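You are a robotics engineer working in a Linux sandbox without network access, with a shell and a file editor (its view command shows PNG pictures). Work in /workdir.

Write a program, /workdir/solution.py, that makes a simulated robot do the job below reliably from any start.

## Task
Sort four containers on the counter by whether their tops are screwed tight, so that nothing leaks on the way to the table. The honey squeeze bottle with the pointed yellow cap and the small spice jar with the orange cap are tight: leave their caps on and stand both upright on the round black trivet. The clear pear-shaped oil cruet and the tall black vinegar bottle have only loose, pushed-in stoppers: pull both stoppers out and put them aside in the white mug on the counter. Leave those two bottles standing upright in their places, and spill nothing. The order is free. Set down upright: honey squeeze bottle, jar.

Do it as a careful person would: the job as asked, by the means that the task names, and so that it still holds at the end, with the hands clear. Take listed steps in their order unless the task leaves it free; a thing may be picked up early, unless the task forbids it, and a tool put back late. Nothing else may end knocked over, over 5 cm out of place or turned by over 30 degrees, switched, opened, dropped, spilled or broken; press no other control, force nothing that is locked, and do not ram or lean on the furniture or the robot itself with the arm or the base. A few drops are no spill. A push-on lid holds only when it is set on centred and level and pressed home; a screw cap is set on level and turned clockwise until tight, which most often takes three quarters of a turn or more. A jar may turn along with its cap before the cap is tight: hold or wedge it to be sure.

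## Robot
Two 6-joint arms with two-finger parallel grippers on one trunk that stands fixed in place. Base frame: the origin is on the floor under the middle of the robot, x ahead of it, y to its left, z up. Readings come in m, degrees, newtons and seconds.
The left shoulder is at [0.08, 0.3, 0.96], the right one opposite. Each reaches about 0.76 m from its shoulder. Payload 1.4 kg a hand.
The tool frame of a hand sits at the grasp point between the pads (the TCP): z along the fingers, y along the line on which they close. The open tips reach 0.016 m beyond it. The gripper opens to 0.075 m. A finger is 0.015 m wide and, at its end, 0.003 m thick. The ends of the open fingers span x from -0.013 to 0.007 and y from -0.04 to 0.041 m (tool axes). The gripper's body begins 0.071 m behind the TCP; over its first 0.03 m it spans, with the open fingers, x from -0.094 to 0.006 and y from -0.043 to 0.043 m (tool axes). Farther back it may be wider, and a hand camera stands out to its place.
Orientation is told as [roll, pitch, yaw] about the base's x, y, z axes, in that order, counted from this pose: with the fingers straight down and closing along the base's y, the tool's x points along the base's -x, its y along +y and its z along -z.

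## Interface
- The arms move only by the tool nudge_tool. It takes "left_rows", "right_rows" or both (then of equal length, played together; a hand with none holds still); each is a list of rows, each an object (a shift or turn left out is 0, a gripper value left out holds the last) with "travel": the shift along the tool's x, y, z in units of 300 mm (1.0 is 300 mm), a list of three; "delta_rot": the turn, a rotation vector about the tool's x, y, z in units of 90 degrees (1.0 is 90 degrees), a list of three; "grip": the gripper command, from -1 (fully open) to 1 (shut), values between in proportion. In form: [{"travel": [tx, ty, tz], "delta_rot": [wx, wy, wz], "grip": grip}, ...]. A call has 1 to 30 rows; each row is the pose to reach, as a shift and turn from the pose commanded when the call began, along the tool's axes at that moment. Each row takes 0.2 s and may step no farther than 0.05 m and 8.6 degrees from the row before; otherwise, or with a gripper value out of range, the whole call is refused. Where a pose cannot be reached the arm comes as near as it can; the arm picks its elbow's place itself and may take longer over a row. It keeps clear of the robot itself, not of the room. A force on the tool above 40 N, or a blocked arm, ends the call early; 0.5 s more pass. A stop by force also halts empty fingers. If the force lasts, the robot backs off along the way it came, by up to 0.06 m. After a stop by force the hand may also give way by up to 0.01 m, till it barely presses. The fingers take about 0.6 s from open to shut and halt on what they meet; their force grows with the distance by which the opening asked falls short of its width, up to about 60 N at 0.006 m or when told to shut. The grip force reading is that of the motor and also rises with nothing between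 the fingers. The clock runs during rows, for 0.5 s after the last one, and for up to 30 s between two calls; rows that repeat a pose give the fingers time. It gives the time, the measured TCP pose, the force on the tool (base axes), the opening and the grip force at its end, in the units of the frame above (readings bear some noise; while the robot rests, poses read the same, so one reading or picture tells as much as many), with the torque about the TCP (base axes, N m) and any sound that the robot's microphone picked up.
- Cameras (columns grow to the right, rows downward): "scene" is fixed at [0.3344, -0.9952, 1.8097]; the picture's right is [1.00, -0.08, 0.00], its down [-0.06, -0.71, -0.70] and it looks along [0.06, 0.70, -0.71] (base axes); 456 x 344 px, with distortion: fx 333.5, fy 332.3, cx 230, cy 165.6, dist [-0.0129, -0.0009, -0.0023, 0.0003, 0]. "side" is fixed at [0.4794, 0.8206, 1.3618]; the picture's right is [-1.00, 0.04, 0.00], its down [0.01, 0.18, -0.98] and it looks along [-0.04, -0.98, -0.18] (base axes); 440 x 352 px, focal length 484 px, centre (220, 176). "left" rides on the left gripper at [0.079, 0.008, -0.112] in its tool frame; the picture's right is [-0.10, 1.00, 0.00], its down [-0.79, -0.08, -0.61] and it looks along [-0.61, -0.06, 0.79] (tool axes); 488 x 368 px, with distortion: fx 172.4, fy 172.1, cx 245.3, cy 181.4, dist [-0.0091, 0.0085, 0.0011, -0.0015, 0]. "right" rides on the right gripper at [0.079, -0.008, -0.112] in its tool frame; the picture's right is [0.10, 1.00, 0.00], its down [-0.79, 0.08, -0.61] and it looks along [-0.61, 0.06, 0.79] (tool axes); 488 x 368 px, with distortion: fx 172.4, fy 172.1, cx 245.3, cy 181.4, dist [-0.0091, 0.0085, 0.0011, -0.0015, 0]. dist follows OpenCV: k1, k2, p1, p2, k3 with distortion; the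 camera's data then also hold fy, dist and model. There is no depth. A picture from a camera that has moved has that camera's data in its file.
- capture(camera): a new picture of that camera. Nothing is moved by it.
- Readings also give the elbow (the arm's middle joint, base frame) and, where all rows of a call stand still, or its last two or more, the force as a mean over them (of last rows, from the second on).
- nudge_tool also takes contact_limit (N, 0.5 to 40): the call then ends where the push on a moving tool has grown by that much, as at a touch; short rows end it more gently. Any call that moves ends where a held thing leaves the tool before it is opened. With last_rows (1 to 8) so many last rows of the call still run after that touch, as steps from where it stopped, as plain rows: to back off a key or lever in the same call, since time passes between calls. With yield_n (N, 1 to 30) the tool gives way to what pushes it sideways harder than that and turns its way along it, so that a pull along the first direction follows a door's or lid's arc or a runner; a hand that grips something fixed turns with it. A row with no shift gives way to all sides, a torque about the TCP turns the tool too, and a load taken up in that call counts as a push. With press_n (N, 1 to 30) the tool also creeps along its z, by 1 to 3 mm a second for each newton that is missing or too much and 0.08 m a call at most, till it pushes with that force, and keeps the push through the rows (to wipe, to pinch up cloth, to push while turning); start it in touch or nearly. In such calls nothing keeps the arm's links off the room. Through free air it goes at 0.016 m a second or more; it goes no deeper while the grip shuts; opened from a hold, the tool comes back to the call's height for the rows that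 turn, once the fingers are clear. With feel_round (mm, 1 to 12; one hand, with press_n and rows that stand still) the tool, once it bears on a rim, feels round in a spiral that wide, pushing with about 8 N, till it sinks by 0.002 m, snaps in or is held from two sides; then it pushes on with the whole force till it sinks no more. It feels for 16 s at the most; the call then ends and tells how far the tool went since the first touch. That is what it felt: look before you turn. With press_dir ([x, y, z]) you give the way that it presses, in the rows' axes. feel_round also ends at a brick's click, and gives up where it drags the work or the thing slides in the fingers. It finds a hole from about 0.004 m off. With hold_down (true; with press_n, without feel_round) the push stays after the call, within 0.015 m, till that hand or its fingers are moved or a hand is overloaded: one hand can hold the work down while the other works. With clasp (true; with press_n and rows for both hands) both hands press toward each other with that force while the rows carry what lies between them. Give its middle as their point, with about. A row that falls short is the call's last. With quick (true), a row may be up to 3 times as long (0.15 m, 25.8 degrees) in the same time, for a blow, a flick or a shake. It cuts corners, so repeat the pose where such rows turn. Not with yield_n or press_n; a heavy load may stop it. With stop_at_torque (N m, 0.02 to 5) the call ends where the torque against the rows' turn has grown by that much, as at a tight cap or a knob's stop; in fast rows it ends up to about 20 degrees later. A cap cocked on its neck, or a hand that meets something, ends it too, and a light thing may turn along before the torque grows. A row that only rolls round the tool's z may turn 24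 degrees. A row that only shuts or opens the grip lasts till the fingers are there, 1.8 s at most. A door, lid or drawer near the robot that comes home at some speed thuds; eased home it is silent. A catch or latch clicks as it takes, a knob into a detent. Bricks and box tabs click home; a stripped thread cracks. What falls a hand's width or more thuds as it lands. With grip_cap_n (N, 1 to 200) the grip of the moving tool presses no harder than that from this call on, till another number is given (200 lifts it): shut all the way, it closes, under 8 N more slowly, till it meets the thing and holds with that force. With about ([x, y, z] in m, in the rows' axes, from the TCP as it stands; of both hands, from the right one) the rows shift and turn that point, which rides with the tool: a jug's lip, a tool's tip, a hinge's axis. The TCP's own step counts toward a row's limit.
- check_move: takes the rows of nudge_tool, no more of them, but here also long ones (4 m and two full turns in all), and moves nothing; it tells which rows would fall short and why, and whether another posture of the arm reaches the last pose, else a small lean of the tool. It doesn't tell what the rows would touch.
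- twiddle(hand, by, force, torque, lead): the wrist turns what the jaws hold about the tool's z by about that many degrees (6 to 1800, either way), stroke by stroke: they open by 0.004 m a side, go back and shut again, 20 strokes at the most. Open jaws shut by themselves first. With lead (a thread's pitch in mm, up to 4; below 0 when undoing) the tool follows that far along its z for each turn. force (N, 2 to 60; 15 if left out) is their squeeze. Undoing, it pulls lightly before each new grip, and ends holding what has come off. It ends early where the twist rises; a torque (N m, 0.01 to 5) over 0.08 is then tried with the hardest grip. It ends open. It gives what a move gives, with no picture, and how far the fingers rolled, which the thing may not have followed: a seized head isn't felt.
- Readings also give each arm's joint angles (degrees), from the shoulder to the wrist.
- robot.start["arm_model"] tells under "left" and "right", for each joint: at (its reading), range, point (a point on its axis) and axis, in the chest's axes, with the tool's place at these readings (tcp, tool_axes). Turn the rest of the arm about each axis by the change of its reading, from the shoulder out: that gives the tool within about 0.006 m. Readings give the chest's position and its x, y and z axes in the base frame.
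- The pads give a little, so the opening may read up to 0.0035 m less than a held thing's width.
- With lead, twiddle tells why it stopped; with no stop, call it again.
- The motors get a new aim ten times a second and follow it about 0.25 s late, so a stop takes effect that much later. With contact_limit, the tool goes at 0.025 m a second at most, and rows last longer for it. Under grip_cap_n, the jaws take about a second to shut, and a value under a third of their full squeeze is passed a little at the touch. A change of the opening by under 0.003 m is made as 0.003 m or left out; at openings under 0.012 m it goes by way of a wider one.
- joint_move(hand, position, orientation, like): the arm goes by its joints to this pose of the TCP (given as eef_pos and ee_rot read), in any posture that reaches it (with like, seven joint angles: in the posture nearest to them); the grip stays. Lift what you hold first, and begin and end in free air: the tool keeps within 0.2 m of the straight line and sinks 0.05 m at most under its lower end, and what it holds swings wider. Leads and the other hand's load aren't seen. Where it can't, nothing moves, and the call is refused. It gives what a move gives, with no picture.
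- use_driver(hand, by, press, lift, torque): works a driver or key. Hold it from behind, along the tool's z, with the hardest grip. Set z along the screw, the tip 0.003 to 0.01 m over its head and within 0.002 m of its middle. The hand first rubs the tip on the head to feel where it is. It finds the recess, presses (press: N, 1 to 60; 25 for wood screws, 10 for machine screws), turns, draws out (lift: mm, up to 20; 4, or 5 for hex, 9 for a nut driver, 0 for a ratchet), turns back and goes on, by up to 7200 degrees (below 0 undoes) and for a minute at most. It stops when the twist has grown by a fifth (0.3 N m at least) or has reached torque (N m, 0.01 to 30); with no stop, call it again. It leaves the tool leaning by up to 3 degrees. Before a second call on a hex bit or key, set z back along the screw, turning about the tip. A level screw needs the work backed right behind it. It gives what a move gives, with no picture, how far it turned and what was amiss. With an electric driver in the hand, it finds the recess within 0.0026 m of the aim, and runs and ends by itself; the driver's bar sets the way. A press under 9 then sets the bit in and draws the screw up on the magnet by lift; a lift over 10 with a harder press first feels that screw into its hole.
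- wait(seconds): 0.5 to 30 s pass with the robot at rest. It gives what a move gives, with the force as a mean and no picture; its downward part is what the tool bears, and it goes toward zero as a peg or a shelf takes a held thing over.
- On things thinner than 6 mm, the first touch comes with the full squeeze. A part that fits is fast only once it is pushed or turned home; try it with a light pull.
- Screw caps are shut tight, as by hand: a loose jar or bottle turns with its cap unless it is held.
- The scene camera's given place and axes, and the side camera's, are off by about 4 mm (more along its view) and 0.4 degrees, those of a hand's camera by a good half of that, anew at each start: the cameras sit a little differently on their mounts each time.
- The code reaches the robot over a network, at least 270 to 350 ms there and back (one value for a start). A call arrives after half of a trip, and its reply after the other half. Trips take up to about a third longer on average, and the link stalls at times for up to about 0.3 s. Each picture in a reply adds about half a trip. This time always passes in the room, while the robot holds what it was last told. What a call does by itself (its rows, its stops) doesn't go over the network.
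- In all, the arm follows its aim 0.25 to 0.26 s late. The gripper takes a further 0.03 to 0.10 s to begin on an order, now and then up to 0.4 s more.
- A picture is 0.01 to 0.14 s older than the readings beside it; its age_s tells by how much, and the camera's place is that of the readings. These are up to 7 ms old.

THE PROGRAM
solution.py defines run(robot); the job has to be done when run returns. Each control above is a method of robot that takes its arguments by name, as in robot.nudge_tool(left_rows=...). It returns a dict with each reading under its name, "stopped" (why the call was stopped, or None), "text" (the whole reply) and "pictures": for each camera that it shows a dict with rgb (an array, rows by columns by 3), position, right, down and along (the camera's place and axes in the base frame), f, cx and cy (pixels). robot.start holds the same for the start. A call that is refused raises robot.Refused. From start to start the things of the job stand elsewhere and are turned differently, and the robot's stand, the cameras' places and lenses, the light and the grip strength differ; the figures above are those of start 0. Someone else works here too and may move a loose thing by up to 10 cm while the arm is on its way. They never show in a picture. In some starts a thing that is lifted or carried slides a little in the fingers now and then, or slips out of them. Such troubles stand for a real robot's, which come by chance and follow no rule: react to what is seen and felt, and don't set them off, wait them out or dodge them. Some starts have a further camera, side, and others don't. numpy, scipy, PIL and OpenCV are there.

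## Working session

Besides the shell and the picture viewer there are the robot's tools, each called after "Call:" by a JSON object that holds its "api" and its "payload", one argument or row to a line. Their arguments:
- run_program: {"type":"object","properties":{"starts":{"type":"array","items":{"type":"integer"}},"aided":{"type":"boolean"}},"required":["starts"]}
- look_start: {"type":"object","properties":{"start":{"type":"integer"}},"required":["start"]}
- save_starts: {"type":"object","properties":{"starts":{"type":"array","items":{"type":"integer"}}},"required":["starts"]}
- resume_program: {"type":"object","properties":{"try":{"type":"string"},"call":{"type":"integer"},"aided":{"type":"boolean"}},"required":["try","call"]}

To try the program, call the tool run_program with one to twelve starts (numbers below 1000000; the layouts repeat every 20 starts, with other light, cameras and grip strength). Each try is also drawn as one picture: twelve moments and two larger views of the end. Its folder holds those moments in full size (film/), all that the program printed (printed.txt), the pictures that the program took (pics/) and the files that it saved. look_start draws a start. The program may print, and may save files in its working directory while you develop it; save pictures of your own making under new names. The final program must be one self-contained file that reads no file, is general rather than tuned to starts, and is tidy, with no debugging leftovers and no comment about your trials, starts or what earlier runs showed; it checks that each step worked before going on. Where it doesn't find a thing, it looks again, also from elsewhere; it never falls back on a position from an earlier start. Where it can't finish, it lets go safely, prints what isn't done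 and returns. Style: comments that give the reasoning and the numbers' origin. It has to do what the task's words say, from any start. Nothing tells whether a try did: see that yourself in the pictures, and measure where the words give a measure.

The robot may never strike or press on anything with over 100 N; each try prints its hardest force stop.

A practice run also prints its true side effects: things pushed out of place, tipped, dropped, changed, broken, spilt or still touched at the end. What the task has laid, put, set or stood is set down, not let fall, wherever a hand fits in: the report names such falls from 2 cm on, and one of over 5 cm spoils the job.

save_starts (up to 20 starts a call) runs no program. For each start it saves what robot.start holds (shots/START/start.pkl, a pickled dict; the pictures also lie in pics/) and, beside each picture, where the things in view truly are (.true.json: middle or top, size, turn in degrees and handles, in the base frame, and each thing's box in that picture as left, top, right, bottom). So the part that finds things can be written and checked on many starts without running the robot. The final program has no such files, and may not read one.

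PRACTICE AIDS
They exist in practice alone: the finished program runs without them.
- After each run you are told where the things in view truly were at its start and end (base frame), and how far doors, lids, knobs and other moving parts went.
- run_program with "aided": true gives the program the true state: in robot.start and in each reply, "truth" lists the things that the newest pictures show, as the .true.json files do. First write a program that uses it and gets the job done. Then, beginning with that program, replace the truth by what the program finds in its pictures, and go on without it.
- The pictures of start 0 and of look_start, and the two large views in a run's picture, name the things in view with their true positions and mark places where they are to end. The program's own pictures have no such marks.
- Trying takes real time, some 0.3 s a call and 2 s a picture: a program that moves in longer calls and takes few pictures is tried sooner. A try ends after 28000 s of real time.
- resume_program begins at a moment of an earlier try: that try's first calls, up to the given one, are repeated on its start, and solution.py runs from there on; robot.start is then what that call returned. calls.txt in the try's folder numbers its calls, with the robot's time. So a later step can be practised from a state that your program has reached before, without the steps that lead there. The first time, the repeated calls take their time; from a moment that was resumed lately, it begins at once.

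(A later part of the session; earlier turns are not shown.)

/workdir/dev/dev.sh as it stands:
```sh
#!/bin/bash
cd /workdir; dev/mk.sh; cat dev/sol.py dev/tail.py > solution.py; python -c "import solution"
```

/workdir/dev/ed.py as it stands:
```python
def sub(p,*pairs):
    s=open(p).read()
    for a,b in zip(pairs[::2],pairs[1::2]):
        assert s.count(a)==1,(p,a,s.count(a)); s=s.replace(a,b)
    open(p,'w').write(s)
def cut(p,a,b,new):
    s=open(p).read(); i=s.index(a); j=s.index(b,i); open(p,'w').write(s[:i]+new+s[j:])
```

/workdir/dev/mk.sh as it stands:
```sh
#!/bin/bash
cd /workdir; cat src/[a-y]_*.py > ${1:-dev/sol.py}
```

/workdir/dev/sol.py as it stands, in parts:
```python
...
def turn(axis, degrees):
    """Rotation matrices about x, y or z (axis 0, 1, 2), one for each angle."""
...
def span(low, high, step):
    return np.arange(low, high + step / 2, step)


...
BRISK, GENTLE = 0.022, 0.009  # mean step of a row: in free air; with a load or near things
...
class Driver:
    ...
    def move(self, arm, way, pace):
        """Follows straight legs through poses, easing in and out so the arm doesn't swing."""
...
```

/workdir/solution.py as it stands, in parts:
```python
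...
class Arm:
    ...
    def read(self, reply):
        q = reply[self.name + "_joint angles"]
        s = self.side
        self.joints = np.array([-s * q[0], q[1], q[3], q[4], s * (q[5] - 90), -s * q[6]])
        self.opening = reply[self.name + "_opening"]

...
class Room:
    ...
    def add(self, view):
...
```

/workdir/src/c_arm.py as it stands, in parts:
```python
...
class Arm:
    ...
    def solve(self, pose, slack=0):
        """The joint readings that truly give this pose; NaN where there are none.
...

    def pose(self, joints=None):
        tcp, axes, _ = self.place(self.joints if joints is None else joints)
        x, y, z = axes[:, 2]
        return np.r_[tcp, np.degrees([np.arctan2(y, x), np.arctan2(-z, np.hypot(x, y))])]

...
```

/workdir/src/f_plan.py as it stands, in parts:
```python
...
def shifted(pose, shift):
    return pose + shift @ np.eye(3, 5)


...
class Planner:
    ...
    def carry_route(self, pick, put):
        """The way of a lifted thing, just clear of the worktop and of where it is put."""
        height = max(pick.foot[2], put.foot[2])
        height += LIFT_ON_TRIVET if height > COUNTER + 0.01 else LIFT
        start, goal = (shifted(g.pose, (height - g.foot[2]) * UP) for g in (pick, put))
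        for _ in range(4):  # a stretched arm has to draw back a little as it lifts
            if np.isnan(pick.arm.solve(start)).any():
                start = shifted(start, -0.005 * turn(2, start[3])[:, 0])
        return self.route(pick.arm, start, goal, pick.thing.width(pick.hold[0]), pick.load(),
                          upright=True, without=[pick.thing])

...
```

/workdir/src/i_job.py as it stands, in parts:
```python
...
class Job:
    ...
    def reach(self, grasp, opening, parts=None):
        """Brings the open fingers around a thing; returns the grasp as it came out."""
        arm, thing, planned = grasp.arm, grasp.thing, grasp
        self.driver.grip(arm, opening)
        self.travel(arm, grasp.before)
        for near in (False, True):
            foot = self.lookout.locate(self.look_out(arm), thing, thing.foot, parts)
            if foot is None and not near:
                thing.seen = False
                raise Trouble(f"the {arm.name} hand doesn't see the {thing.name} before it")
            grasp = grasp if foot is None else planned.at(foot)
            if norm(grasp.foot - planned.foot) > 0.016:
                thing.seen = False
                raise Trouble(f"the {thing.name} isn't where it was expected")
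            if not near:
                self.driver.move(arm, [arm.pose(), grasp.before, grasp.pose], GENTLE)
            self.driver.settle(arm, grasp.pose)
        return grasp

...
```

Call:
{"api": "run_program", "payload": {
  "starts": [35,36,37,38,39,40,41,42],
  "aided": true
}}

```text
start 35: the program ran to its end; ended at 325 s after 163 calls; force stops 0; side effects: none; picture: runs/021_start35/film.png
truly, at the start (base frame, m): honey bottle middle [0.602, -0.14, 0.997], turned 31.0 degrees; trivet top [0.586, -0.403, 0.948], turned -74.0 degrees; turmeric jar middle [0.69, -0.12, 0.98], turned -164.0 degrees; olive oil cruet middle [0.62, 0.138, 1.047], turned 110.0 degrees; olive oil cruet stopper middle [0.62, 0.138, 1.184], turned 110.0 degrees; white mug middle [0.51, -0.015, 0.981], turned 134.0 degrees; balsamic vinegar bottle middle [0.641, 0.023, 1.062], turned 84.0 degrees; balsamic vinegar bottle stopper middle [0.641, 0.023, 1.21], turned 84.0 degrees; trivet middle [0.586, -0.403, 0.939], turned -74.0 degrees; rear right burner knob middle [0.408, 0.574, 0.774], turned to 0.0 degrees (shut 0.0, open 180.0); far right drawer middle [0.668, -0.354, 0.806], slid to 0.0 (shut 0.0, open 0.38); honey bottle cap middle [0.602, -0.14, 1.075], turned 31.0 degrees; front right burner knob middle [0.408, 0.661, 0.774], turned to 0.0 degrees (shut 0.0, open 180.0); right top drawer middle [0.668, 0.114, 0.806], slid to 0.0 (shut 0.0, open 0.38); turmeric jar cap middle [0.69, -0.12, 1.024], turned -164.0 degrees
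truly, at the end (base frame, m): honey bottle middle [0.615, -0.406, 1.015], turned 4.0 degrees; trivet top [0.586, -0.403, 0.948], turned -74.0 degrees; turmeric jar middle [0.547, -0.392, 0.998], turned -176.0 degrees; olive oil cruet middle [0.62, 0.138, 1.047], turned 110.0 degrees; olive oil cruet stopper middle [0.501, 0.0, 0.996], turned 105.0 degrees; white mug middle [0.51, -0.015, 0.981], turned 134.0 degrees; balsamic vinegar bottle middle [0.641, 0.023, 1.062], turned 85.0 degrees; balsamic vinegar bottle stopper middle [0.483, -0.015, 0.964], turned 54.0 degrees; turmeric jar cap middle [0.547, -0.392, 1.042], turned -176.0 degrees; honey bottle cap middle [0.615, -0.406, 1.093], turned 4.0 degrees; trivet middle [0.586, -0.403, 0.939], turned -74.0 degrees
truly, parts that move: rear right burner knob turns from 0 (shut) to 180 (open) degrees: 0 at the start, 0 to 0 on the way, 0 at the end; far right drawer slides from 0 (shut) to 380 (open) mm: 0 at the start, 0 to 0 on the way, 0 at the end; front right burner knob turns from 0 (shut) to 180 (open) degrees: 0 at the start, 0 to 0 on the way, 0 at the end; right top drawer slides from 0 (shut) to 380 (open) mm: 0 at the start, 0 to 0 on the way, 0 at the end; left browning dial turns from -125 (shut) to 125 (open) degrees: 25 at the start, 25 to 25 on the way, 25 at the end; right browning dial turns from -125 (shut) to 125 (open) degrees: 25 at the start, 25 to 25 on the way, 25 at the end; left toaster lever slides from 0 (shut) to 56 (open) mm: -0 at the start, -0 to -0 on the way, -0 at the end; right toaster lever slides from 0 (shut) to 56 (open) mm: -0 at the start, -0 to -0 on the way, -0 at the end
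Done.

start 36: the program ran to its end; ended at 342 s after 175 calls; force stops 0; side effects: none; picture: runs/021_start36/film.png
truly, at the start (base frame, m): honey bottle middle [0.646, -0.168, 0.997], turned -74.0 degrees; trivet top [0.561, -0.4, 0.948], turned -164.0 degrees; turmeric jar middle [0.598, -0.057, 0.98], turned -179.0 degrees; olive oil cruet middle [0.591, 0.313, 1.047], turned 61.0 degrees; olive oil cruet stopper middle [0.591, 0.313, 1.184], turned 61.0 degrees; white mug middle [0.53, -0.168, 0.981], turned -64.0 degrees; balsamic vinegar bottle middle [0.522, 0.072, 1.062], turned 54.0 degrees; balsamic vinegar bottle stopper middle [0.522, 0.072, 1.21], turned 54.0 degrees; trivet middle [0.561, -0.4, 0.939], turned -164.0 degrees; rear right burner knob middle [0.408, 0.574, 0.774], turned to 0.0 degrees (shut 0.0, open 180.0); far right drawer middle [0.668, -0.354, 0.806], slid to 0.0 (shut 0.0, open 0.38); front right burner knob middle [0.408, 0.661, 0.774], turned to 0.0 degrees (shut 0.0, open 180.0); turmeric jar cap middle [0.598, -0.057, 1.024], turned -179.0 degrees; honey bottle cap middle [0.646, -0.168, 1.075], turned -74.0 degrees; right top drawer middle [0.668, 0.114, 0.806], slid to 0.0 (shut 0.0, open 0.38)
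truly, at the end (base frame, m): honey bottle middle [0.596, -0.407, 1.015], turned -127.0 degrees; trivet top [0.561, -0.4, 0.948], turned -164.0 degrees; turmeric jar middle [0.522, -0.392, 0.998], turned -177.0 degrees; olive oil cruet middle [0.587, 0.314, 1.047], turned 61.0 degrees; olive oil cruet stopper middle [0.552, -0.185, 1.008], turned -129.0 degrees; white mug middle [0.53, -0.168, 0.981], turned -64.0 degrees; balsamic vinegar bottle middle [0.522, 0.072, 1.062], turned 55.0 degrees; balsamic vinegar bottle stopper middle [0.538, -0.186, 0.963], turned 70.0 degrees; turmeric jar cap middle [0.522, -0.392, 1.042], turned -177.0 degrees; honey bottle cap middle [0.596, -0.407, 1.093], turned -127.0 degrees; trivet middle [0.561, -0.4, 0.939], turned -164.0 degrees
truly, parts that move: rear right burner knob turns from 0 (shut) to 180 (open) degrees: 0 at the start, 0 to 0 on the way, 0 at the end; far right drawer slides from 0 (shut) to 380 (open) mm: 0 at the start, 0 to 0 on the way, 0 at the end; front right burner knob turns from 0 (shut) to 180 (open) degrees: 0 at the start, 0 to 0 on the way, 0 at the end; right top drawer slides from 0 (shut) to 380 (open) mm: 0 at the start, 0 to 0 on the way, 0 at the end; left browning dial turns from -125 (shut) to 125 (open) degrees: 25 at the start, 25 to 25 on the way, 25 at the end; right browning dial turns from -125 (shut) to 125 (open) degrees: 25 at the start, 25 to 25 on the way, 25 at the end; left toaster lever slides from 0 (shut) to 56 (open) mm: -0 at the start, -0 to -0 on the way, -0 at the end; right toaster lever slides from 0 (shut) to 56 (open) mm: -0 at the start, -0 to -0 on the way, -0 at the end
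Done.

start 37: the program ran to its end; ended at 539 s after 256 calls; force stops 0; side effects: none; picture: runs/021_start37/film.png
truly, at the start (base frame, m): honey bottle middle [0.738, -0.075, 0.997], turned -155.0 degrees; trivet top [0.664, -0.3, 0.948], turned 96.0 degrees; turmeric jar middle [0.757, 0.02, 0.98], turned 70.0 degrees; olive oil cruet middle [0.636, 0.28, 1.047], turned 145.0 degrees; olive oil cruet stopper middle [0.636, 0.28, 1.184], turned 145.0 degrees; white mug middle [0.605, -0.119, 0.981], turned -19.0 degrees; balsamic vinegar bottle middle [0.583, 0.16, 1.062], turned 121.0 degrees; balsamic vinegar bottle stopper middle [0.583, 0.16, 1.21], turned 121.0 degrees; trivet middle [0.664, -0.3, 0.939], turned 96.0 degrees; far right drawer middle [0.718, -0.303, 0.806], slid to 0.0 (shut 0.0, open 0.38); rear right burner knob middle [0.458, 0.624, 0.774], turned to 0.0 degrees (shut 0.0, open 180.0); right top drawer middle [0.718, 0.164, 0.806], slid to 0.0 (shut 0.0, open 0.38); glass butter dish middle [0.835, -0.31, 0.936], turned -96.0 degrees; butter middle [0.835, -0.307, 0.95], turned -96.0 degrees; butter dish cover middle [0.835, -0.31, 0.961], turned -96.0 degrees
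truly, at the end (base frame, m): honey bottle middle [0.664, -0.331, 1.015], turned -147.0 degrees; trivet top [0.664, -0.3, 0.948], turned 96.0 degrees; turmeric jar middle [0.644, -0.267, 0.998], turned 13.0 degrees; olive oil cruet middle [0.634, 0.281, 1.047], turned 145.0 degrees; olive oil cruet stopper middle [0.604, -0.116, 0.978], turned 69.0 degrees; white mug middle [0.605, -0.119, 0.981], turned -19.0 degrees; balsamic vinegar bottle middle [0.582, 0.16, 1.062], turned 120.0 degrees; balsamic vinegar bottle stopper middle [0.628, -0.132, 0.963], turned 138.0 degrees; turmeric jar cap middle [0.644, -0.267, 1.042], turned 13.0 degrees; honey bottle cap middle [0.664, -0.331, 1.093], turned -147.0 degrees; trivet middle [0.664, -0.3, 0.939], turned 96.0 degrees
truly, parts that move: far right drawer slides from 0 (shut) to 380 (open) mm: 0 at the start, 0 to 0 on the way, 0 at the end; rear right burner knob turns from 0 (shut) to 180 (open) degrees: 0 at the start, 0 to 0 on the way, 0 at the end; right top drawer slides from 0 (shut) to 380 (open) mm: 0 at the start, 0 to 0 on the way, 0 at the end; left browning dial turns from -125 (shut) to 125 (open) degrees: 25 at the start, 25 to 25 on the way, 25 at the end; right browning dial turns from -125 (shut) to 125 (open) degrees: 25 at the start, 25 to 25 on the way, 25 at the end; left toaster lever slides from 0 (shut) to 56 (open) mm: -0 at the start, -0 to -0 on the way, -0 at the end; right toaster lever slides from 0 (shut) to 56 (open) mm: -0 at the start, -0 to -0 on the way, -0 at the end; left toaster cancel button slides from 0 (shut) to 2 (open) mm: -0 at the start, -0 to -0 on the way, -0 at the end
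Trouble with the spice jar: the left hand stays 3 mm off its aim.
Trouble with the spice jar: the left hand stays 4 mm off its aim.
Done.

start 38: the program ran to its end; ended at 346 s after 174 calls; force stops 0; side effects: none; picture: runs/021_start38/film.png
truly, at the start (base frame, m): honey bottle middle [0.649, 0.009, 0.997], turned 18.0 degrees; trivet top [0.561, -0.291, 0.948], turned 95.0 degrees; turmeric jar middle [0.616, 0.131, 0.98], turned 118.0 degrees; olive oil cruet middle [0.575, 0.374, 1.047], turned 33.0 degrees; olive oil cruet stopper middle [0.575, 0.374, 1.184], turned 33.0 degrees; white mug middle [0.504, 0.054, 0.981], turned 42.0 degrees; balsamic vinegar bottle middle [0.586, 0.205, 1.062], turned -108.0 degrees; balsamic vinegar bottle stopper middle [0.586, 0.205, 1.21], turned -108.0 degrees; trivet middle [0.561, -0.291, 0.939], turned 95.0 degrees; right top drawer middle [0.668, 0.314, 0.806], slid to 0.0 (shut 0.0, open 0.38); turmeric jar cap middle [0.616, 0.131, 1.024], turned 118.0 degrees; far right drawer middle [0.668, -0.153, 0.806], slid to 0.0 (shut 0.0, open 0.38)
truly, at the end (base frame, m): honey bottle middle [0.59, -0.287, 1.015], turned -15.0 degrees; trivet top [0.561, -0.291, 0.948], turned 95.0 degrees; turmeric jar middle [0.52, -0.295, 0.998], turned 59.0 degrees; olive oil cruet middle [0.573, 0.374, 1.047], turned 33.0 degrees; olive oil cruet stopper middle [0.521, 0.056, 0.948], turned 83.0 degrees; white mug middle [0.504, 0.054, 0.981], turned 42.0 degrees; balsamic vinegar bottle middle [0.585, 0.205, 1.063], turned -108.0 degrees; balsamic vinegar bottle stopper middle [0.51, 0.083, 0.963], turned -78.0 degrees; turmeric jar cap middle [0.52, -0.295, 1.042], turned 59.0 degrees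; honey bottle cap middle [0.59, -0.287, 1.093], turned -15.0 degrees; trivet middle [0.561, -0.291, 0.939], turned 95.0 degrees
truly, parts that move: right top drawer slides from 0 (shut) to 380 (open) mm: 0 at the start, 0 to 0 on the way, 0 at the end; far right drawer slides from 0 (shut) to 380 (open) mm: 0 at the start, 0 to 0 on the way, 0 at the end; right browning dial turns from -125 (shut) to 125 (open) degrees: 25 at the start, 25 to 25 on the way, 25 at the end; left browning dial turns from -125 (shut) to 125 (open) degrees: 25 at the start, 25 to 25 on the way, 25 at the end; right toaster lever slides from 0 (shut) to 56 (open) mm: -0 at the start, -0 to -0 on the way, -0 at the end; left toaster lever slides from 0 (shut) to 56 (open) mm: -0 at the start, -0 to -0 on the way, -0 at the end; left toaster cancel button slides from 0 (shut) to 2 (open) mm: -0 at the start, -0 to -0 on the way, -0 at the end; right toaster cancel button slides from 0 (shut) to 2 (open) mm: -0 at the start, -0 to -0 on the way, -0 at the end
Done.

start 39: the program ran to its end; ended at 332 s after 171 calls; force stops 0; side effects: none; picture: runs/021_start39/film.png
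truly, at the start (base frame, m): honey bottle middle [0.65, -0.271, 0.997], turned 164.0 degrees; trivet top [0.557, -0.515, 0.948], turned -89.0 degrees; turmeric jar middle [0.575, -0.177, 0.98], turned -133.0 degrees; olive oil cruet middle [0.625, 0.2, 1.047], turned -136.0 degrees; olive oil cruet stopper middle [0.625, 0.2, 1.184], turned -136.0 degrees; white mug middle [0.453, -0.144, 0.981], turned 91.0 degrees; balsamic vinegar bottle middle [0.603, -0.025, 1.062], turned -44.0 degrees; balsamic vinegar bottle stopper middle [0.603, -0.025, 1.21], turned -44.0 degrees; rear right burner knob middle [0.358, 0.474, 0.774], turned to 0.0 degrees (shut 0.0, open 180.0); turmeric jar cap middle [0.575, -0.177, 1.024], turned -133.0 degrees; front right burner knob middle [0.358, 0.561, 0.774], turned to 0.0 degrees (shut 0.0, open 180.0); trivet middle [0.557, -0.515, 0.939], turned -89.0 degrees; far right drawer middle [0.618, -0.453, 0.806], slid to 0.0 (shut 0.0, open 0.38); honey bottle cap middle [0.65, -0.271, 1.075], turned 164.0 degrees; right top drawer middle [0.618, 0.014, 0.806], slid to 0.0 (shut 0.0, open 0.38)
truly, at the end (base frame, m): honey bottle middle [0.588, -0.521, 1.015], turned 131.0 degrees; trivet top [0.557, -0.515, 0.948], turned -89.0 degrees; turmeric jar middle [0.527, -0.498, 0.998], turned 153.0 degrees; olive oil cruet middle [0.625, 0.201, 1.047], turned -136.0 degrees; olive oil cruet stopper middle [0.436, -0.138, 0.966], turned -179.0 degrees; white mug middle [0.453, -0.144, 0.981], turned 91.0 degrees; balsamic vinegar bottle middle [0.603, -0.025, 1.062], turned -44.0 degrees; balsamic vinegar bottle stopper middle [0.465, -0.119, 0.963], turned -84.0 degrees; turmeric jar cap middle [0.527, -0.498, 1.042], turned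 153.0 degrees; honey bottle cap middle [0.588, -0.521, 1.093], turned 131.0 degrees; trivet middle [0.557, -0.515, 0.939], turned -89.0 degrees; microwave door button middle [0.667, -0.241, 1.389], turned to -0.0 degrees (shut 0.0, open 12.0)
truly, parts that move: rear right burner knob turns from 0 (shut) to 180 (open) degrees: 0 at the start, 0 to 0 on the way, 0 at the end; front right burner knob turns from 0 (shut) to 180 (open) degrees: 0 at the start, 0 to 0 on the way, 0 at the end; far right drawer slides from 0 (shut) to 380 (open) mm: 0 at the start, 0 to 0 on the way, 0 at the end; right top drawer slides from 0 (shut) to 380 (open) mm: 0 at the start, 0 to 0 on the way, 0 at the end; microwave door button turns from 0 (shut) to 12 (open) degrees: -0 at the start, -0 to -0 on the way, -0 at the end; left browning dial turns from -125 (shut) to 125 (open) degrees: 25 at the start, 25 to 25 on the way, 25 at the end; right browning dial turns from -125 (shut) to 125 (open) degrees: 25 at the start, 25 to 25 on the way, 25 at the end; left toaster lever slides from 0 (shut) to 56 (open) mm: -0 at the start, -0 to -0 on the way, -0 at the end
Done.

start 40: the program ran to its end; ended at 377 s after 193 calls; force stops 0; side effects: none; picture: runs/021_start40/film.png
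truly, at the start (base frame, m): honey bottle middle [0.563, -0.388, 0.997], turned 94.0 degrees; trivet top [0.483, -0.575, 0.948], turned -148.0 degrees; turmeric jar middle [0.539, -0.254, 0.98], turned 28.0 degrees; olive oil cruet middle [0.571, 0.113, 1.047], turned -157.0 degrees; olive oil cruet stopper middle [0.571, 0.113, 1.184], turned -157.0 degrees; white mug middle [0.402, -0.361, 0.981], turned 15.0 degrees; balsamic vinegar bottle middle [0.557, -0.175, 1.062], turned -144.0 degrees; balsamic vinegar bottle stopper middle [0.557, -0.175, 1.21], turned -144.0 degrees; trivet middle [0.483, -0.575, 0.939], turned -148.0 degrees; rear right burner knob middle [0.308, 0.424, 0.774], turned to 0.0 degrees (shut 0.0, open 180.0); front right burner knob middle [0.308, 0.511, 0.774], turned to 0.0 degrees (shut 0.0, open 180.0); honey bottle cap middle [0.563, -0.388, 1.075], turned 94.0 degrees; turmeric jar cap middle [0.539, -0.254, 1.024], turned 28.0 degrees; right burner grate middle [0.65, 0.401, 0.917], turned -90.0 degrees; far right drawer middle [0.568, -0.503, 0.806], slid to 0.0 (shut 0.0, open 0.38); rear middle burner knob middle [0.308, 0.663, 0.774], turned to 0.0 degrees (shut 0.0, open 180.0)
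truly, at the end (base frame, m): honey bottle middle [0.521, -0.605, 1.015], turned 26.0 degrees; trivet top [0.483, -0.575, 0.948], turned -148.0 degrees; turmeric jar middle [0.464, -0.564, 0.998], turned -70.0 degrees; olive oil cruet middle [0.57, 0.113, 1.047], turned -156.0 degrees; olive oil cruet stopper middle [0.401, -0.358, 0.976], turned 124.0 degrees; white mug middle [0.402, -0.361, 0.981], turned 15.0 degrees; balsamic vinegar bottle middle [0.556, -0.175, 1.062], turned -144.0 degrees; balsamic vinegar bottle stopper middle [0.434, -0.359, 0.963], turned 152.0 degrees; turmeric jar cap middle [0.464, -0.564, 1.042], turned -70.0 degrees; honey bottle cap middle [0.521, -0.605, 1.093], turned 26.0 degrees; trivet middle [0.483, -0.575, 0.939], turned -148.0 degrees; microwave door button middle [0.617, -0.291, 1.389], turned to -0.0 degrees (shut 0.0, open 12.0); microwave stop button middle [0.609, -0.279, 1.437], slid to -0.0 (shut 0.0, open 0.002); microwave start button middle [0.609, -0.319, 1.437], slid to -0.0 (shut 0.0, open 0.002); right burner grate middle [0.65, 0.401, 0.917], turned -90.0 degrees
truly, parts that move: rear right burner knob turns from 0 (shut) to 180 (open) degrees: 0 at the start, 0 to 0 on the way, 0 at the end; front right burner knob turns from 0 (shut) to 180 (open) degrees: 0 at the start, 0 to 0 on the way, 0 at the end; far right drawer slides from 0 (shut) to 380 (open) mm: 0 at the start, 0 to 0 on the way, 0 at the end; rear middle burner knob turns from 0 (shut) to 180 (open) degrees: 0 at the start, 0 to 0 on the way, 0 at the end; microwave door button turns from 0 (shut) to 12 (open) degrees: -0 at the start, -0 to -0 on the way, -0 at the end; right top drawer slides from 0 (shut) to 380 (open) mm: 0 at the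 start, 0 to 0 on the way, 0 at the end; left browning dial turns from -125 (shut) to 125 (open) degrees: 25 at the start, 25 to 25 on the way, 25 at the end; right browning dial turns from -125 (shut) to 125 (open) degrees: 25 at the start, 25 to 25 on the way, 25 at the end
Trouble with the oil cruet: the spice jar stands elsewhere now.
Done.

start 41: the program ran to its end; ended at 376 s after 183 calls; force stops 0; side effects: none; picture: runs/021_start41/film.png
truly, at the start (base frame, m): honey bottle middle [0.665, -0.062, 0.997], turned -48.0 degrees; trivet top [0.57, -0.233, 0.948], turned 111.0 degrees; turmeric jar middle [0.694, 0.075, 0.98], turned 172.0 degrees; olive oil cruet middle [0.508, 0.402, 1.047], turned 126.0 degrees; olive oil cruet stopper middle [0.508, 0.402, 1.184], turned 126.0 degrees; white mug middle [0.505, 0.067, 0.981], turned 152.0 degrees; balsamic vinegar bottle middle [0.569, 0.212, 1.062], turned -41.0 degrees; balsamic vinegar bottle stopper middle [0.569, 0.212, 1.21], turned -41.0 degrees; trivet middle [0.57, -0.233, 0.939], turned 111.0 degrees; right top drawer middle [0.668, 0.314, 0.806], slid to 0.0 (shut 0.0, open 0.38); far right drawer middle [0.668, -0.153, 0.806], slid to 0.0 (shut 0.0, open 0.38)
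truly, at the end (base frame, m): honey bottle middle [0.605, -0.225, 1.015], turned -64.0 degrees; trivet top [0.57, -0.233, 0.948], turned 111.0 degrees; turmeric jar middle [0.535, -0.24, 0.998], turned 151.0 degrees; olive oil cruet middle [0.507, 0.399, 1.047], turned 125.0 degrees; olive oil cruet stopper middle [0.498, 0.072, 1.001], turned 52.0 degrees; white mug middle [0.505, 0.067, 0.981], turned 152.0 degrees; balsamic vinegar bottle middle [0.569, 0.211, 1.063], turned -40.0 degrees; balsamic vinegar bottle stopper middle [0.478, 0.08, 0.964], turned -15.0 degrees; turmeric jar cap middle [0.535, -0.24, 1.042], turned 151.0 degrees; honey bottle cap middle [0.605, -0.225, 1.093], turned -64.0 degrees; trivet middle [0.57, -0.233, 0.939], turned 111.0 degrees
truly, parts that move: right top drawer slides from 0 (shut) to 380 (open) mm: 0 at the start, 0 to 0 on the way, 0 at the end; far right drawer slides from 0 (shut) to 380 (open) mm: 0 at the start, 0 to 0 on the way, 0 at the end; right browning dial turns from -125 (shut) to 125 (open) degrees: 25 at the start, 25 to 25 on the way, 25 at the end; left browning dial turns from -125 (shut) to 125 (open) degrees: 25 at the start, 25 to 25 on the way, 25 at the end; right toaster lever slides from 0 (shut) to 56 (open) mm: -0 at the start, -0 to -0 on the way, -0 at the end; left toaster lever slides from 0 (shut) to 56 (open) mm: -0 at the start, -0 to -0 on the way, -0 at the end; right toaster cancel button slides from 0 (shut) to 2 (open) mm: -0 at the start, -0 to -0 on the way, -0 at the end; left toaster cancel button slides from 0 (shut) to 2 (open) mm: -0 at the start, -0 to -0 on the way, -0 at the end
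Done.

start 42: the program ran to its end; ended at 397 s after 202 calls; force stops 0; side effects: none; picture: runs/021_start42/film.png
truly, at the start (base frame, m): honey bottle middle [0.709, 0.114, 0.997], turned -63.0 degrees; trivet top [0.617, -0.051, 0.948], turned -97.0 degrees; turmeric jar middle [0.694, 0.193, 0.98], turned 9.0 degrees; olive oil cruet middle [0.605, 0.422, 1.047], turned -13.0 degrees; olive oil cruet stopper middle [0.605, 0.422, 1.184], turned -13.0 degrees; white mug middle [0.532, 0.138, 0.981], turned -139.0 degrees; balsamic vinegar bottle middle [0.663, 0.265, 1.062], turned -164.0 degrees; balsamic vinegar bottle stopper middle [0.663, 0.265, 1.21], turned -164.0 degrees; right top drawer middle [0.668, 0.414, 0.806], slid to 0.0 (shut 0.0, open 0.38); trivet middle [0.617, -0.051, 0.939], turned -97.0 degrees; turmeric jar cap middle [0.694, 0.193, 1.024], turned 9.0 degrees; far right drawer middle [0.668, -0.053, 0.806], slid to 0.0 (shut 0.0, open 0.38); kitchen scale middle [0.63, -0.6, 0.939], turned -90.0 degrees
truly, at the end (base frame, m): honey bottle middle [0.655, -0.031, 1.015], turned -113.0 degrees; trivet top [0.617, -0.051, 0.948], turned -97.0 degrees; turmeric jar middle [0.59, -0.06, 0.998], turned -23.0 degrees; olive oil cruet middle [0.604, 0.425, 1.047], turned -13.0 degrees; olive oil cruet stopper middle [0.527, 0.126, 0.975], turned -20.0 degrees; white mug middle [0.532, 0.138, 0.981], turned -139.0 degrees; balsamic vinegar bottle middle [0.658, 0.267, 1.063], turned -162.0 degrees; balsamic vinegar bottle stopper middle [0.501, 0.121, 0.963], turned 138.0 degrees; turmeric jar cap middle [0.59, -0.06, 1.042], turned -23.0 degrees
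truly, parts that move: right top drawer slides from 0 (shut) to 380 (open) mm: 0 at the start, 0 to 0 on the way, 0 at the end; far right drawer slides from 0 (shut) to 380 (open) mm: 0 at the start, 0 to 0 on the way, 0 at the end; right browning dial turns from -125 (shut) to 125 (open) degrees: 25 at the start, 25 to 25 on the way, 25 at the end; left browning dial turns from -125 (shut) to 125 (open) degrees: 25 at the start, 25 to 25 on the way, 25 at the end; right toaster lever slides from 0 (shut) to 56 (open) mm: -0 at the start, -0 to -0 on the way, -0 at the end; left toaster lever slides from 0 (shut) to 56 (open) mm: -0 at the start, -0 to -0 on the way, -0 at the end; left toaster cancel button slides from 0 (shut) to 2 (open) mm: -0 at the start, -0 to -0 on the way, -0 at the end; microwave door button turns from 0 (shut) to 12 (open) degrees: -0 at the start, -0 to -0 on the way, -0 at the end
Done.
```

```bash
cd /workdir; grep -n "^_NOSIDE" dev/tail.py; ls runs | tail -9 | tr '\n' ' '; echo; grep -n -B14 -A3 "PRINT Trouble" runs/021_start37/trace.txt | cut -c1-170; echo ======; grep -n -B6 -A12 "PRINT Trouble" runs/021_start40/trace.txt | cut -c1-190
```

```text
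55:_NOSIDE=1; _NOMUG=0
020_start6 021_start35 021_start36 021_start37 021_start38 021_start39 021_start40 021_start41 021_start42 
142-   move[159] r 1 [ 0.587 -0.331  1.074] [-3.  0.] miss [ 2.7  0.3 -1.9  0.   0.5] w0.00 o69.1
143-   look[161]  mug [2,-1,0] jar [3,1,0] hon [-1,-2,0] vin [2,1,0] tri [-4,0,0] cru [3,1,0]
144-   move[162] r 1 [ 0.29 -0.3   1.16] [-0. 46.] miss [ 1.2 -0.4 -1.  -0.1  0.3] w0.00 o69.1
145-   look[165]  mug [2,-1,0] jar [3,2,0] hon [1,-1,0] vin [2,2,0] tri [-4,1,0] cru [4,1,0]
146-[165] deliver spice jar
147-[165] take l h97 y-14 p5 m-4
148-   grip[166] l 0.063 None -> 0.0635
149-   move[168] l 2 [0.688 0.04  1.027] [-14.   5.] miss [-1.6 -0.9  3.1  0.2  0.1] w0.00 o63.5
150-   look[170]  mug [1,-1,0] jar [2,1,0] hon [0,-1,0] vin [2,1,0] cru [3,1,0]
151-   locate spice jar [ 0.  -0.5  0.2]
152-   move[172] l 2 [0.765 0.019 1.027] [-14.   5.] miss [-2.   0.3 25.3 -0.3 -2.6] w0.00 o63.5
153-   settle[173] [ 1.7 -0.3 -1.6 -0.  -0.1]
154-   look[175]  mug [2,-1,0] jar [4,1,0] hon [1,-1,0] vin [3,2,0] cru [4,2,0]
155-   locate spice jar [ 2.  -1.2 -0.1]
156:PRINT Trouble with the spice jar: the left hand stays 3 mm off its aim.
157-[175] recover
158-[175] free_hand left
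159-   move[178] l 3 [0.29 0.3  1.16] [ 0. 46.] miss [-1.3  0.3  2.5 -0.  -0.6] w0.00 o63.5
--
162-[178] free_hand right
163-[178] free_hand left
164-[178] free_hand right
165-   look[181]  mug [1,-1,0] jar [3,1,0] hon [0,-1,0] vin [2,1,0] tri [-4,0,0] cru [3,1,0]
166-[181] deliver spice jar
167-[181] take l h97 y-14 p5 m-5
168-   grip[182] l 0.063 None -> 0.0635
169-   move[184] l 2 [0.689 0.039 1.027] [-14.   5.] miss [-1.9 -3.   4.9 -0.2 -0.4] w0.00 o63.5
170-   look[186]  mug [2,-1,0] jar [3,2,0] hon [1,-1,0] vin [2,2,0] cru [3,2,0]
171-   locate spice jar [-0.4  0.   0.4]
172-   move[188] l 2 [0.766 0.02  1.027] [-14.   5.] miss [-2.6  0.8 26.2  0.  -2.8] w0.00 o63.5
173-   settle[189] [ 0.7 -0.8  1.8 -0.3 -0.4]
174-   look[191]  mug [1,-2,0] jar [5,0,0] hon [0,-2,0] vin [3,1,0] cru [3,1,0]
175-   locate spice jar [ 1.6 -0.7 -0.2]
176:PRINT Trouble with the spice jar: the left hand stays 4 mm off its aim.
177-[191] recover
178-[191] free_hand left
179-   move[195] l 4 [0.29 0.3  1.16] [ 0. 46.] miss [ 1.3 -2.2  0.7 -0.2  0.3] w0.00 o63.5
======
64-   move[72] r 1 [0.537 0.044 1.158] [61.  0.] miss [-0.7 -1.1  1.9 -0.1 -0.2] w0.00 o59.6
65-   look[74]  mug [-1,-6,0] jar [5,-6,0] hon [4,-7,0] vin [3,-5,0] cru [4,-3,0] TILT1
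66-   locate oil cruet [-5.7  0.9  1. ]
67-   move[76] r 2 [0.571 0.115 1.159] [61.  0.] miss [-1.9 -0.7  3.5  0.2 -0.4] w0.00 o59.6
68-   settle[77] [ 0.2  0.7 -1.6 -0.1  0.3]
69-   look[79] ['spice jar'] mug [-1,-7,0] jar [8,-23,0] hon [3,-7,0] vin [3,-6,0] cru [5,-3,0] TILT1
70:PRINT Trouble with the oil cruet: the spice jar stands elsewhere now.
71-[79] recover
72-[79] free_hand right
73-   move[81] r 2 [ 0.29 -0.3   1.16] [-0. 46.] miss [-1.1 -0.6  0.3  0.1 -0.2] w0.00 o59.6
74-[81] free_hand left
75-[81] stand_down left
76-   move[82] l 1 [0.58  0.101 1.045] [-50.   0.] miss [ 0.5  1.9 -0.7  0.3  0.1] w-1.00 o41.9
77-[83] let_go left
78-   grip[84] l 0.075 None -> 0.0747
79-   look[86]  mug [-1,-6,0] jar [6,-10,0] hon [4,-7,0] vin [4,-5,0] cru [4,-5,0]
80-   move[88] l 2 [0.29 0.3  1.16] [ 0. 46.] miss [ 1.   1.6 -2.3  0.2  0.4] w0.00 o74.7
81-[88] free_hand right
82-[88] free_hand left
```

View /workdir/runs/021_start37/film.png

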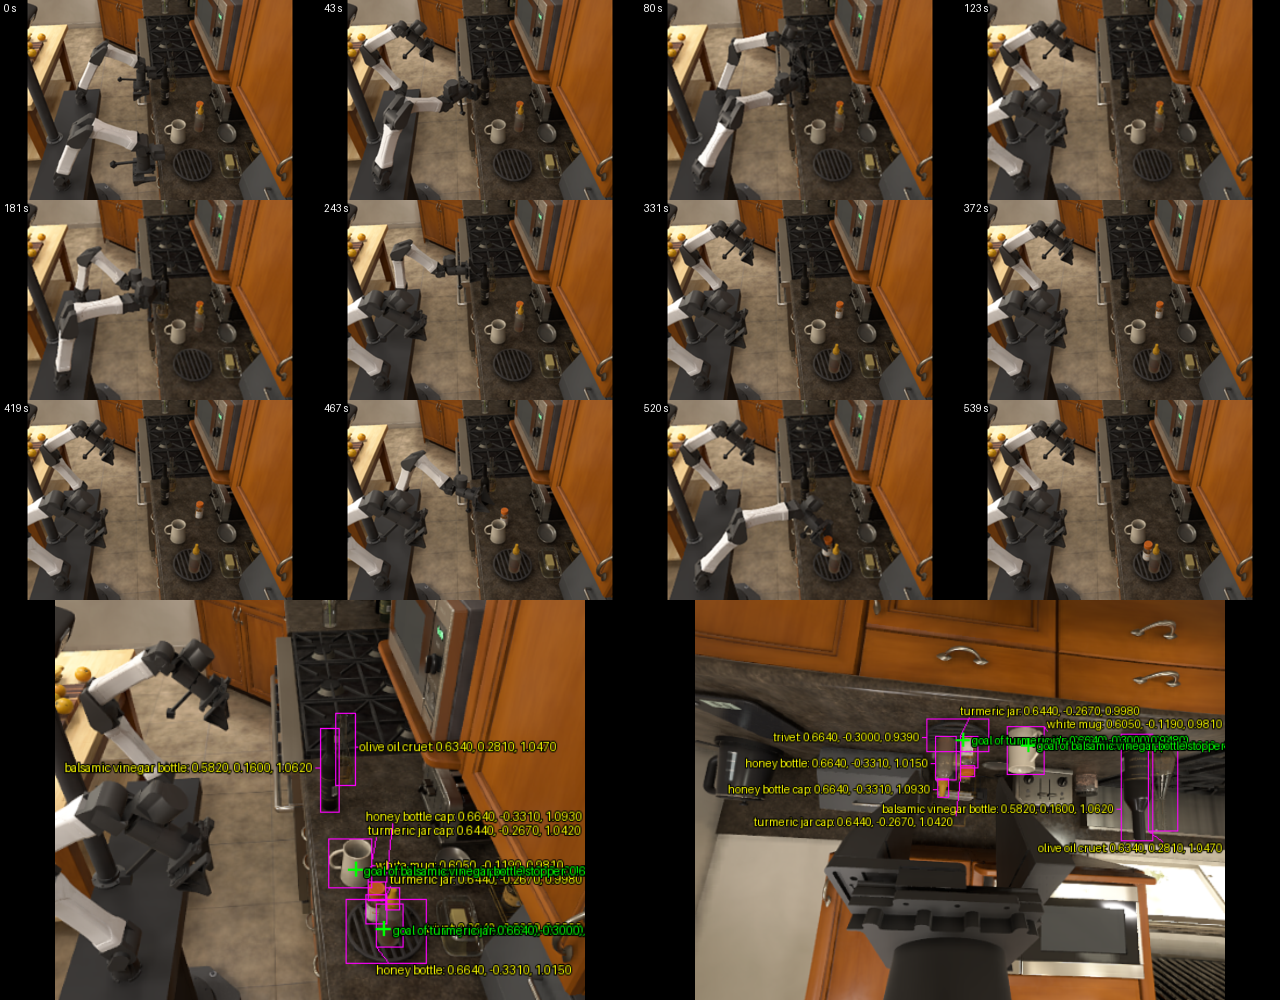

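```bash
cd /workdir; cat > /tmp/e.py <<'EOF'
import sys; sys.path.insert(0,'dev')
from ed import *
sub('src/c_arm.py','''    def pose(self, joints=None):
''','''    def within_reach(self, pose, most):
        """The pose, drawn back along the fingers by what a stretched arm lacks, if that will do."""
        poses = pose - np.outer(span(0, most, 0.002), np.r_[turn(2, pose[3])[:, 0], 0, 0])
        return poses[np.argmin(np.isnan(self.solve(poses)).any(-1))]

    def pose(self, joints=None):
''')
sub('src/f_plan.py','''        for _ in range(4):  # a stretched arm has to draw back a little as it lifts
            if np.isnan(pick.arm.solve(start)).any():
                start = shifted(start, -0.005 * turn(2, start[3])[:, 0])
''','''        start = pick.arm.within_reach(start, 0.02)  # the higher it lifts, the shorter its reach
''')
sub('src/i_job.py','''            if not near:
                self.driver.move(arm, [arm.pose(), grasp.before, grasp.pose], GENTLE)
''','''            grasp.pose = arm.within_reach(grasp.pose, 0.006)  # the tips stay past the axis
            if not near:
                self.driver.move(arm, [arm.pose(), grasp.before, grasp.pose], GENTLE)
''')
EOF
python /tmp/e.py; sed -i 's/^_NOSIDE=1; _NOMUG=0/_NOSIDE=0; _NOMUG=1/' dev/tail.py; dev/dev.sh; python -B -c "import solution"; awk 'length>100{print FILENAME": "FNR": "length}' src/*.py
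```

```text
(no output)
```

Call:
{"api": "run_program", "payload": {
  "starts": [37,0],
  "aided": true
}}

```text
start 37: the program ran to its end; ended at 270 s after 169 calls; force stops 0; side effects: none; picture: runs/022_start37/film.png
truly, at the start (base frame, m): honey bottle middle [0.738, -0.075, 0.997], turned -155.0 degrees; trivet top [0.664, -0.3, 0.948], turned 96.0 degrees; turmeric jar middle [0.757, 0.02, 0.98], turned 70.0 degrees; olive oil cruet middle [0.636, 0.28, 1.047], turned 145.0 degrees; olive oil cruet stopper middle [0.636, 0.28, 1.184], turned 145.0 degrees; white mug middle [0.605, -0.119, 0.981], turned -19.0 degrees; balsamic vinegar bottle middle [0.583, 0.16, 1.062], turned 121.0 degrees; balsamic vinegar bottle stopper middle [0.583, 0.16, 1.21], turned 121.0 degrees; trivet middle [0.664, -0.3, 0.939], turned 96.0 degrees; far right drawer middle [0.718, -0.303, 0.806], slid to 0.0 (shut 0.0, open 0.38); rear right burner knob middle [0.458, 0.624, 0.774], turned to 0.0 degrees (shut 0.0, open 180.0); right top drawer middle [0.718, 0.164, 0.806], slid to 0.0 (shut 0.0, open 0.38); glass butter dish middle [0.835, -0.31, 0.936], turned -96.0 degrees; butter middle [0.835, -0.307, 0.95], turned -96.0 degrees; butter dish cover middle [0.835, -0.31, 0.961], turned -96.0 degrees
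truly, at the end (base frame, m): honey bottle middle [0.658, -0.332, 1.015], turned -148.0 degrees; trivet top [0.664, -0.3, 0.948], turned 96.0 degrees; turmeric jar middle [0.757, 0.02, 0.98], turned 70.0 degrees; olive oil cruet middle [0.636, 0.28, 1.047], turned 145.0 degrees; olive oil cruet stopper middle [0.636, 0.28, 1.184], turned 145.0 degrees; white mug middle [0.605, -0.119, 0.981], turned -19.0 degrees; balsamic vinegar bottle middle [0.583, 0.16, 1.062], turned 120.0 degrees; balsamic vinegar bottle stopper middle [0.603, 0.048, 0.941], turned -73.0 degrees; honey bottle cap middle [0.658, -0.332, 1.093], turned -148.0 degrees; trivet middle [0.664, -0.3, 0.939], turned 96.0 degrees
truly, parts that move: far right drawer slides from 0 (shut) to 380 (open) mm: 0 at the start, 0 to 0 on the way, 0 at the end; rear right burner knob turns from 0 (shut) to 180 (open) degrees: 0 at the start, 0 to 0 on the way, 0 at the end; right top drawer slides from 0 (shut) to 380 (open) mm: 0 at the start, 0 to 0 on the way, 0 at the end; left browning dial turns from -125 (shut) to 125 (open) degrees: 25 at the start, 25 to 25 on the way, 25 at the end; right browning dial turns from -125 (shut) to 125 (open) degrees: 25 at the start, 25 to 25 on the way, 25 at the end; left toaster lever slides from 0 (shut) to 56 (open) mm: -0 at the start, -0 to -0 on the way, -0 at the end; right toaster lever slides from 0 (shut) to 56 (open) mm: -0 at the start, -0 to -0 on the way, -0 at the end; left toaster cancel button slides from 0 (shut) to 2 (open) mm: -0 at the start, -0 to -0 on the way, -0 at the end
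Trouble with the vinegar bottle's stopper: the left hand has no free way to the mug.
Trouble with the oil cruet: no hand can bring the oil cruet to where it is to go.
Trouble with the spice jar: no hand can bring the spice jar to where it is to go.
Trouble with the vinegar bottle's stopper: the left hand has no free way to the mug.
Trouble with the oil cruet: no hand can bring the oil cruet to where it is to go.
Trouble with the spice jar: no hand can bring the spice jar to where it is to go.
Trouble with the vinegar bottle's stopper: the left hand has no free way to the mug.
Trouble with the oil cruet: no hand can bring the oil cruet to where it is to go.
Trouble with the spice jar: no hand can bring the spice jar to where it is to go.
Trouble with the vinegar bottle's stopper: the left hand has no free way to the mug.
Trouble with the oil cruet: no hand can bring the oil cruet to where it is to go.
Trouble with the spice jar: no hand can bring the spice jar to where it is to go.
Trouble with the vinegar bottle's stopper: the left hand has no free way to the mug.
Trouble with the oil cruet: no hand can bring the oil cruet to where it is to go.
Trouble with the spice jar: no hand can bring the spice jar to where it is to go.
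Not done: the oil cruet still has its stopper; the spice jar is not on the trivet; the vinegar bottle's stopper has not been put into the mug.

start 0: the program ran to its end; ended at 267 s after 147 calls; force stops 0; side effects: none; picture: runs/022_start0/film.png
truly, at the start (base frame, m): honey bottle middle [0.563, -0.388, 0.997], turned 94.0 degrees; trivet top [0.483, -0.575, 0.948], turned -148.0 degrees; turmeric jar middle [0.539, -0.254, 0.98], turned 28.0 degrees; olive oil cruet middle [0.571, 0.113, 1.047], turned -157.0 degrees; olive oil cruet stopper middle [0.571, 0.113, 1.184], turned -157.0 degrees; white mug middle [0.402, -0.361, 0.981], turned 15.0 degrees; balsamic vinegar bottle middle [0.557, -0.175, 1.062], turned -144.0 degrees; balsamic vinegar bottle stopper middle [0.557, -0.175, 1.21], turned -144.0 degrees; trivet middle [0.483, -0.575, 0.939], turned -148.0 degrees; rear right burner knob middle [0.308, 0.424, 0.774], turned to 0.0 degrees (shut 0.0, open 180.0); front right burner knob middle [0.308, 0.511, 0.774], turned to 0.0 degrees (shut 0.0, open 180.0); honey bottle cap middle [0.563, -0.388, 1.075], turned 94.0 degrees; turmeric jar cap middle [0.539, -0.254, 1.024], turned 28.0 degrees; right burner grate middle [0.65, 0.401, 0.917], turned -90.0 degrees; far right drawer middle [0.568, -0.503, 0.806], slid to 0.0 (shut 0.0, open 0.38); rear middle burner knob middle [0.308, 0.663, 0.774], turned to 0.0 degrees (shut 0.0, open 180.0)
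truly, at the end (base frame, m): honey bottle middle [0.563, -0.388, 0.997], turned 94.0 degrees; trivet top [0.483, -0.575, 0.948], turned -148.0 degrees; turmeric jar middle [0.539, -0.254, 0.98], turned 28.0 degrees; olive oil cruet middle [0.571, 0.113, 1.047], turned -157.0 degrees; olive oil cruet stopper middle [0.571, 0.113, 1.184], turned -157.0 degrees; white mug middle [0.402, -0.361, 0.981], turned 15.0 degrees; balsamic vinegar bottle middle [0.556, -0.175, 1.063], turned -144.0 degrees; balsamic vinegar bottle stopper middle [0.59, -0.06, 0.941], turned 109.0 degrees; turmeric jar cap middle [0.539, -0.254, 1.024], turned 28.0 degrees; honey bottle cap middle [0.563, -0.388, 1.075], turned 94.0 degrees; trivet middle [0.483, -0.575, 0.939], turned -148.0 degrees; microwave door button middle [0.617, -0.291, 1.389], turned to -0.0 degrees (shut 0.0, open 12.0); microwave start button middle [0.609, -0.319, 1.437], slid to -0.0 (shut 0.0, open 0.002); microwave stop button middle [0.609, -0.279, 1.437], slid to -0.0 (shut 0.0, open 0.002); right burner grate middle [0.65, 0.401, 0.917], turned -90.0 degrees
truly, parts that move: rear right burner knob turns from 0 (shut) to 180 (open) degrees: 0 at the start, 0 to 0 on the way, 0 at the end; front right burner knob turns from 0 (shut) to 180 (open) degrees: 0 at the start, 0 to 0 on the way, 0 at the end; far right drawer slides from 0 (shut) to 380 (open) mm: 0 at the start, 0 to 0 on the way, 0 at the end; rear middle burner knob turns from 0 (shut) to 180 (open) degrees: 0 at the start, 0 to 0 on the way, 0 at the end; microwave door button turns from 0 (shut) to 12 (open) degrees: -0 at the start, -0 to -0 on the way, -0 at the end; right top drawer slides from 0 (shut) to 380 (open) mm: 0 at the start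, 0 to 0 on the way, 0 at the end; left browning dial turns from -125 (shut) to 125 (open) degrees: 25 at the start, 25 to 25 on the way, 25 at the end; right browning dial turns from -125 (shut) to 125 (open) degrees: 25 at the start, 25 to 25 on the way, 25 at the end
Trouble with the vinegar bottle's stopper: the right hand has no free way to the mug.
Trouble with the oil cruet: no hand can bring the oil cruet to where it is to go.
Trouble with the honey bottle: no hand can bring the honey bottle to where it is to go.
Trouble with the spice jar: no hand can bring the spice jar to where it is to go.
Trouble with the vinegar bottle's stopper: the right hand has no free way to the mug.
Trouble with the oil cruet: no hand can bring the oil cruet to where it is to go.
Trouble with the honey bottle: no hand can bring the honey bottle to where it is to go.
Trouble with the spice jar: no hand can bring the spice jar to where it is to go.
Trouble with the vinegar bottle's stopper: the right hand has no free way to the mug.
Trouble with the oil cruet: no hand can bring the oil cruet to where it is to go.
Trouble with the honey bottle: no hand can bring the honey bottle to where it is to go.
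Trouble with the spice jar: no hand can bring the spice jar to where it is to go.
Trouble with the vinegar bottle's stopper: the right hand has no free way to the mug.
Trouble with the oil cruet: no hand can bring the oil cruet to where it is to go.
Trouble with the honey bottle: no hand can bring the honey bottle to where it is to go.
Trouble with the spice jar: no hand can bring the spice jar to where it is to go.
Trouble with the vinegar bottle's stopper: the right hand has no free way to the mug.
Trouble with the oil cruet: no hand can bring the oil cruet to where it is to go.
Trouble with the honey bottle: no hand can bring the honey bottle to where it is to go.
Trouble with the spice jar: no hand can bring the spice jar to where it is to go.
Not done: the oil cruet still has its stopper; the honey bottle is not on the trivet; the spice jar is not on the trivet; the vinegar bottle's stopper has not been put into the mug.
```

```bash
cd /workdir; sed -i 's/^_NOSIDE=0; _NOMUG=1/_NOSIDE=0; _NOMUG=0/' dev/tail.py; dev/mk.sh solution.py; tail -5 solution.py; grep -n -E "truth|_note|pickle|open\(" solution.py; python -B - <<'EOF'
import ast,re
src=open('solution.py').read(); t=ast.parse(src)
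names=set()
for n in ast.walk(t):
    if isinstance(n,(ast.Import,ast.ImportFrom)): names|={a.asname or a.name for a in n.names}
    if isinstance(n,(ast.FunctionDef,ast.ClassDef)): names.add(n.name)
for n in t.body:
    if isinstance(n,ast.Assign):
        for x in ast.walk(n.targets[0]):
            if isinstance(x,ast.Name): names.add(x.id)
print('unused:',[n for n in names if len(re.findall(r'\b'+n+r'\b',src))<2], len(src.splitlines()),'lines')
EOF
```

```text
        print("Not done: " + "; ".join(amiss) + "." if amiss else "Done.")


def run(robot):
    Job(robot).run()
unused: ['__post_init__'] 1948 lines
```

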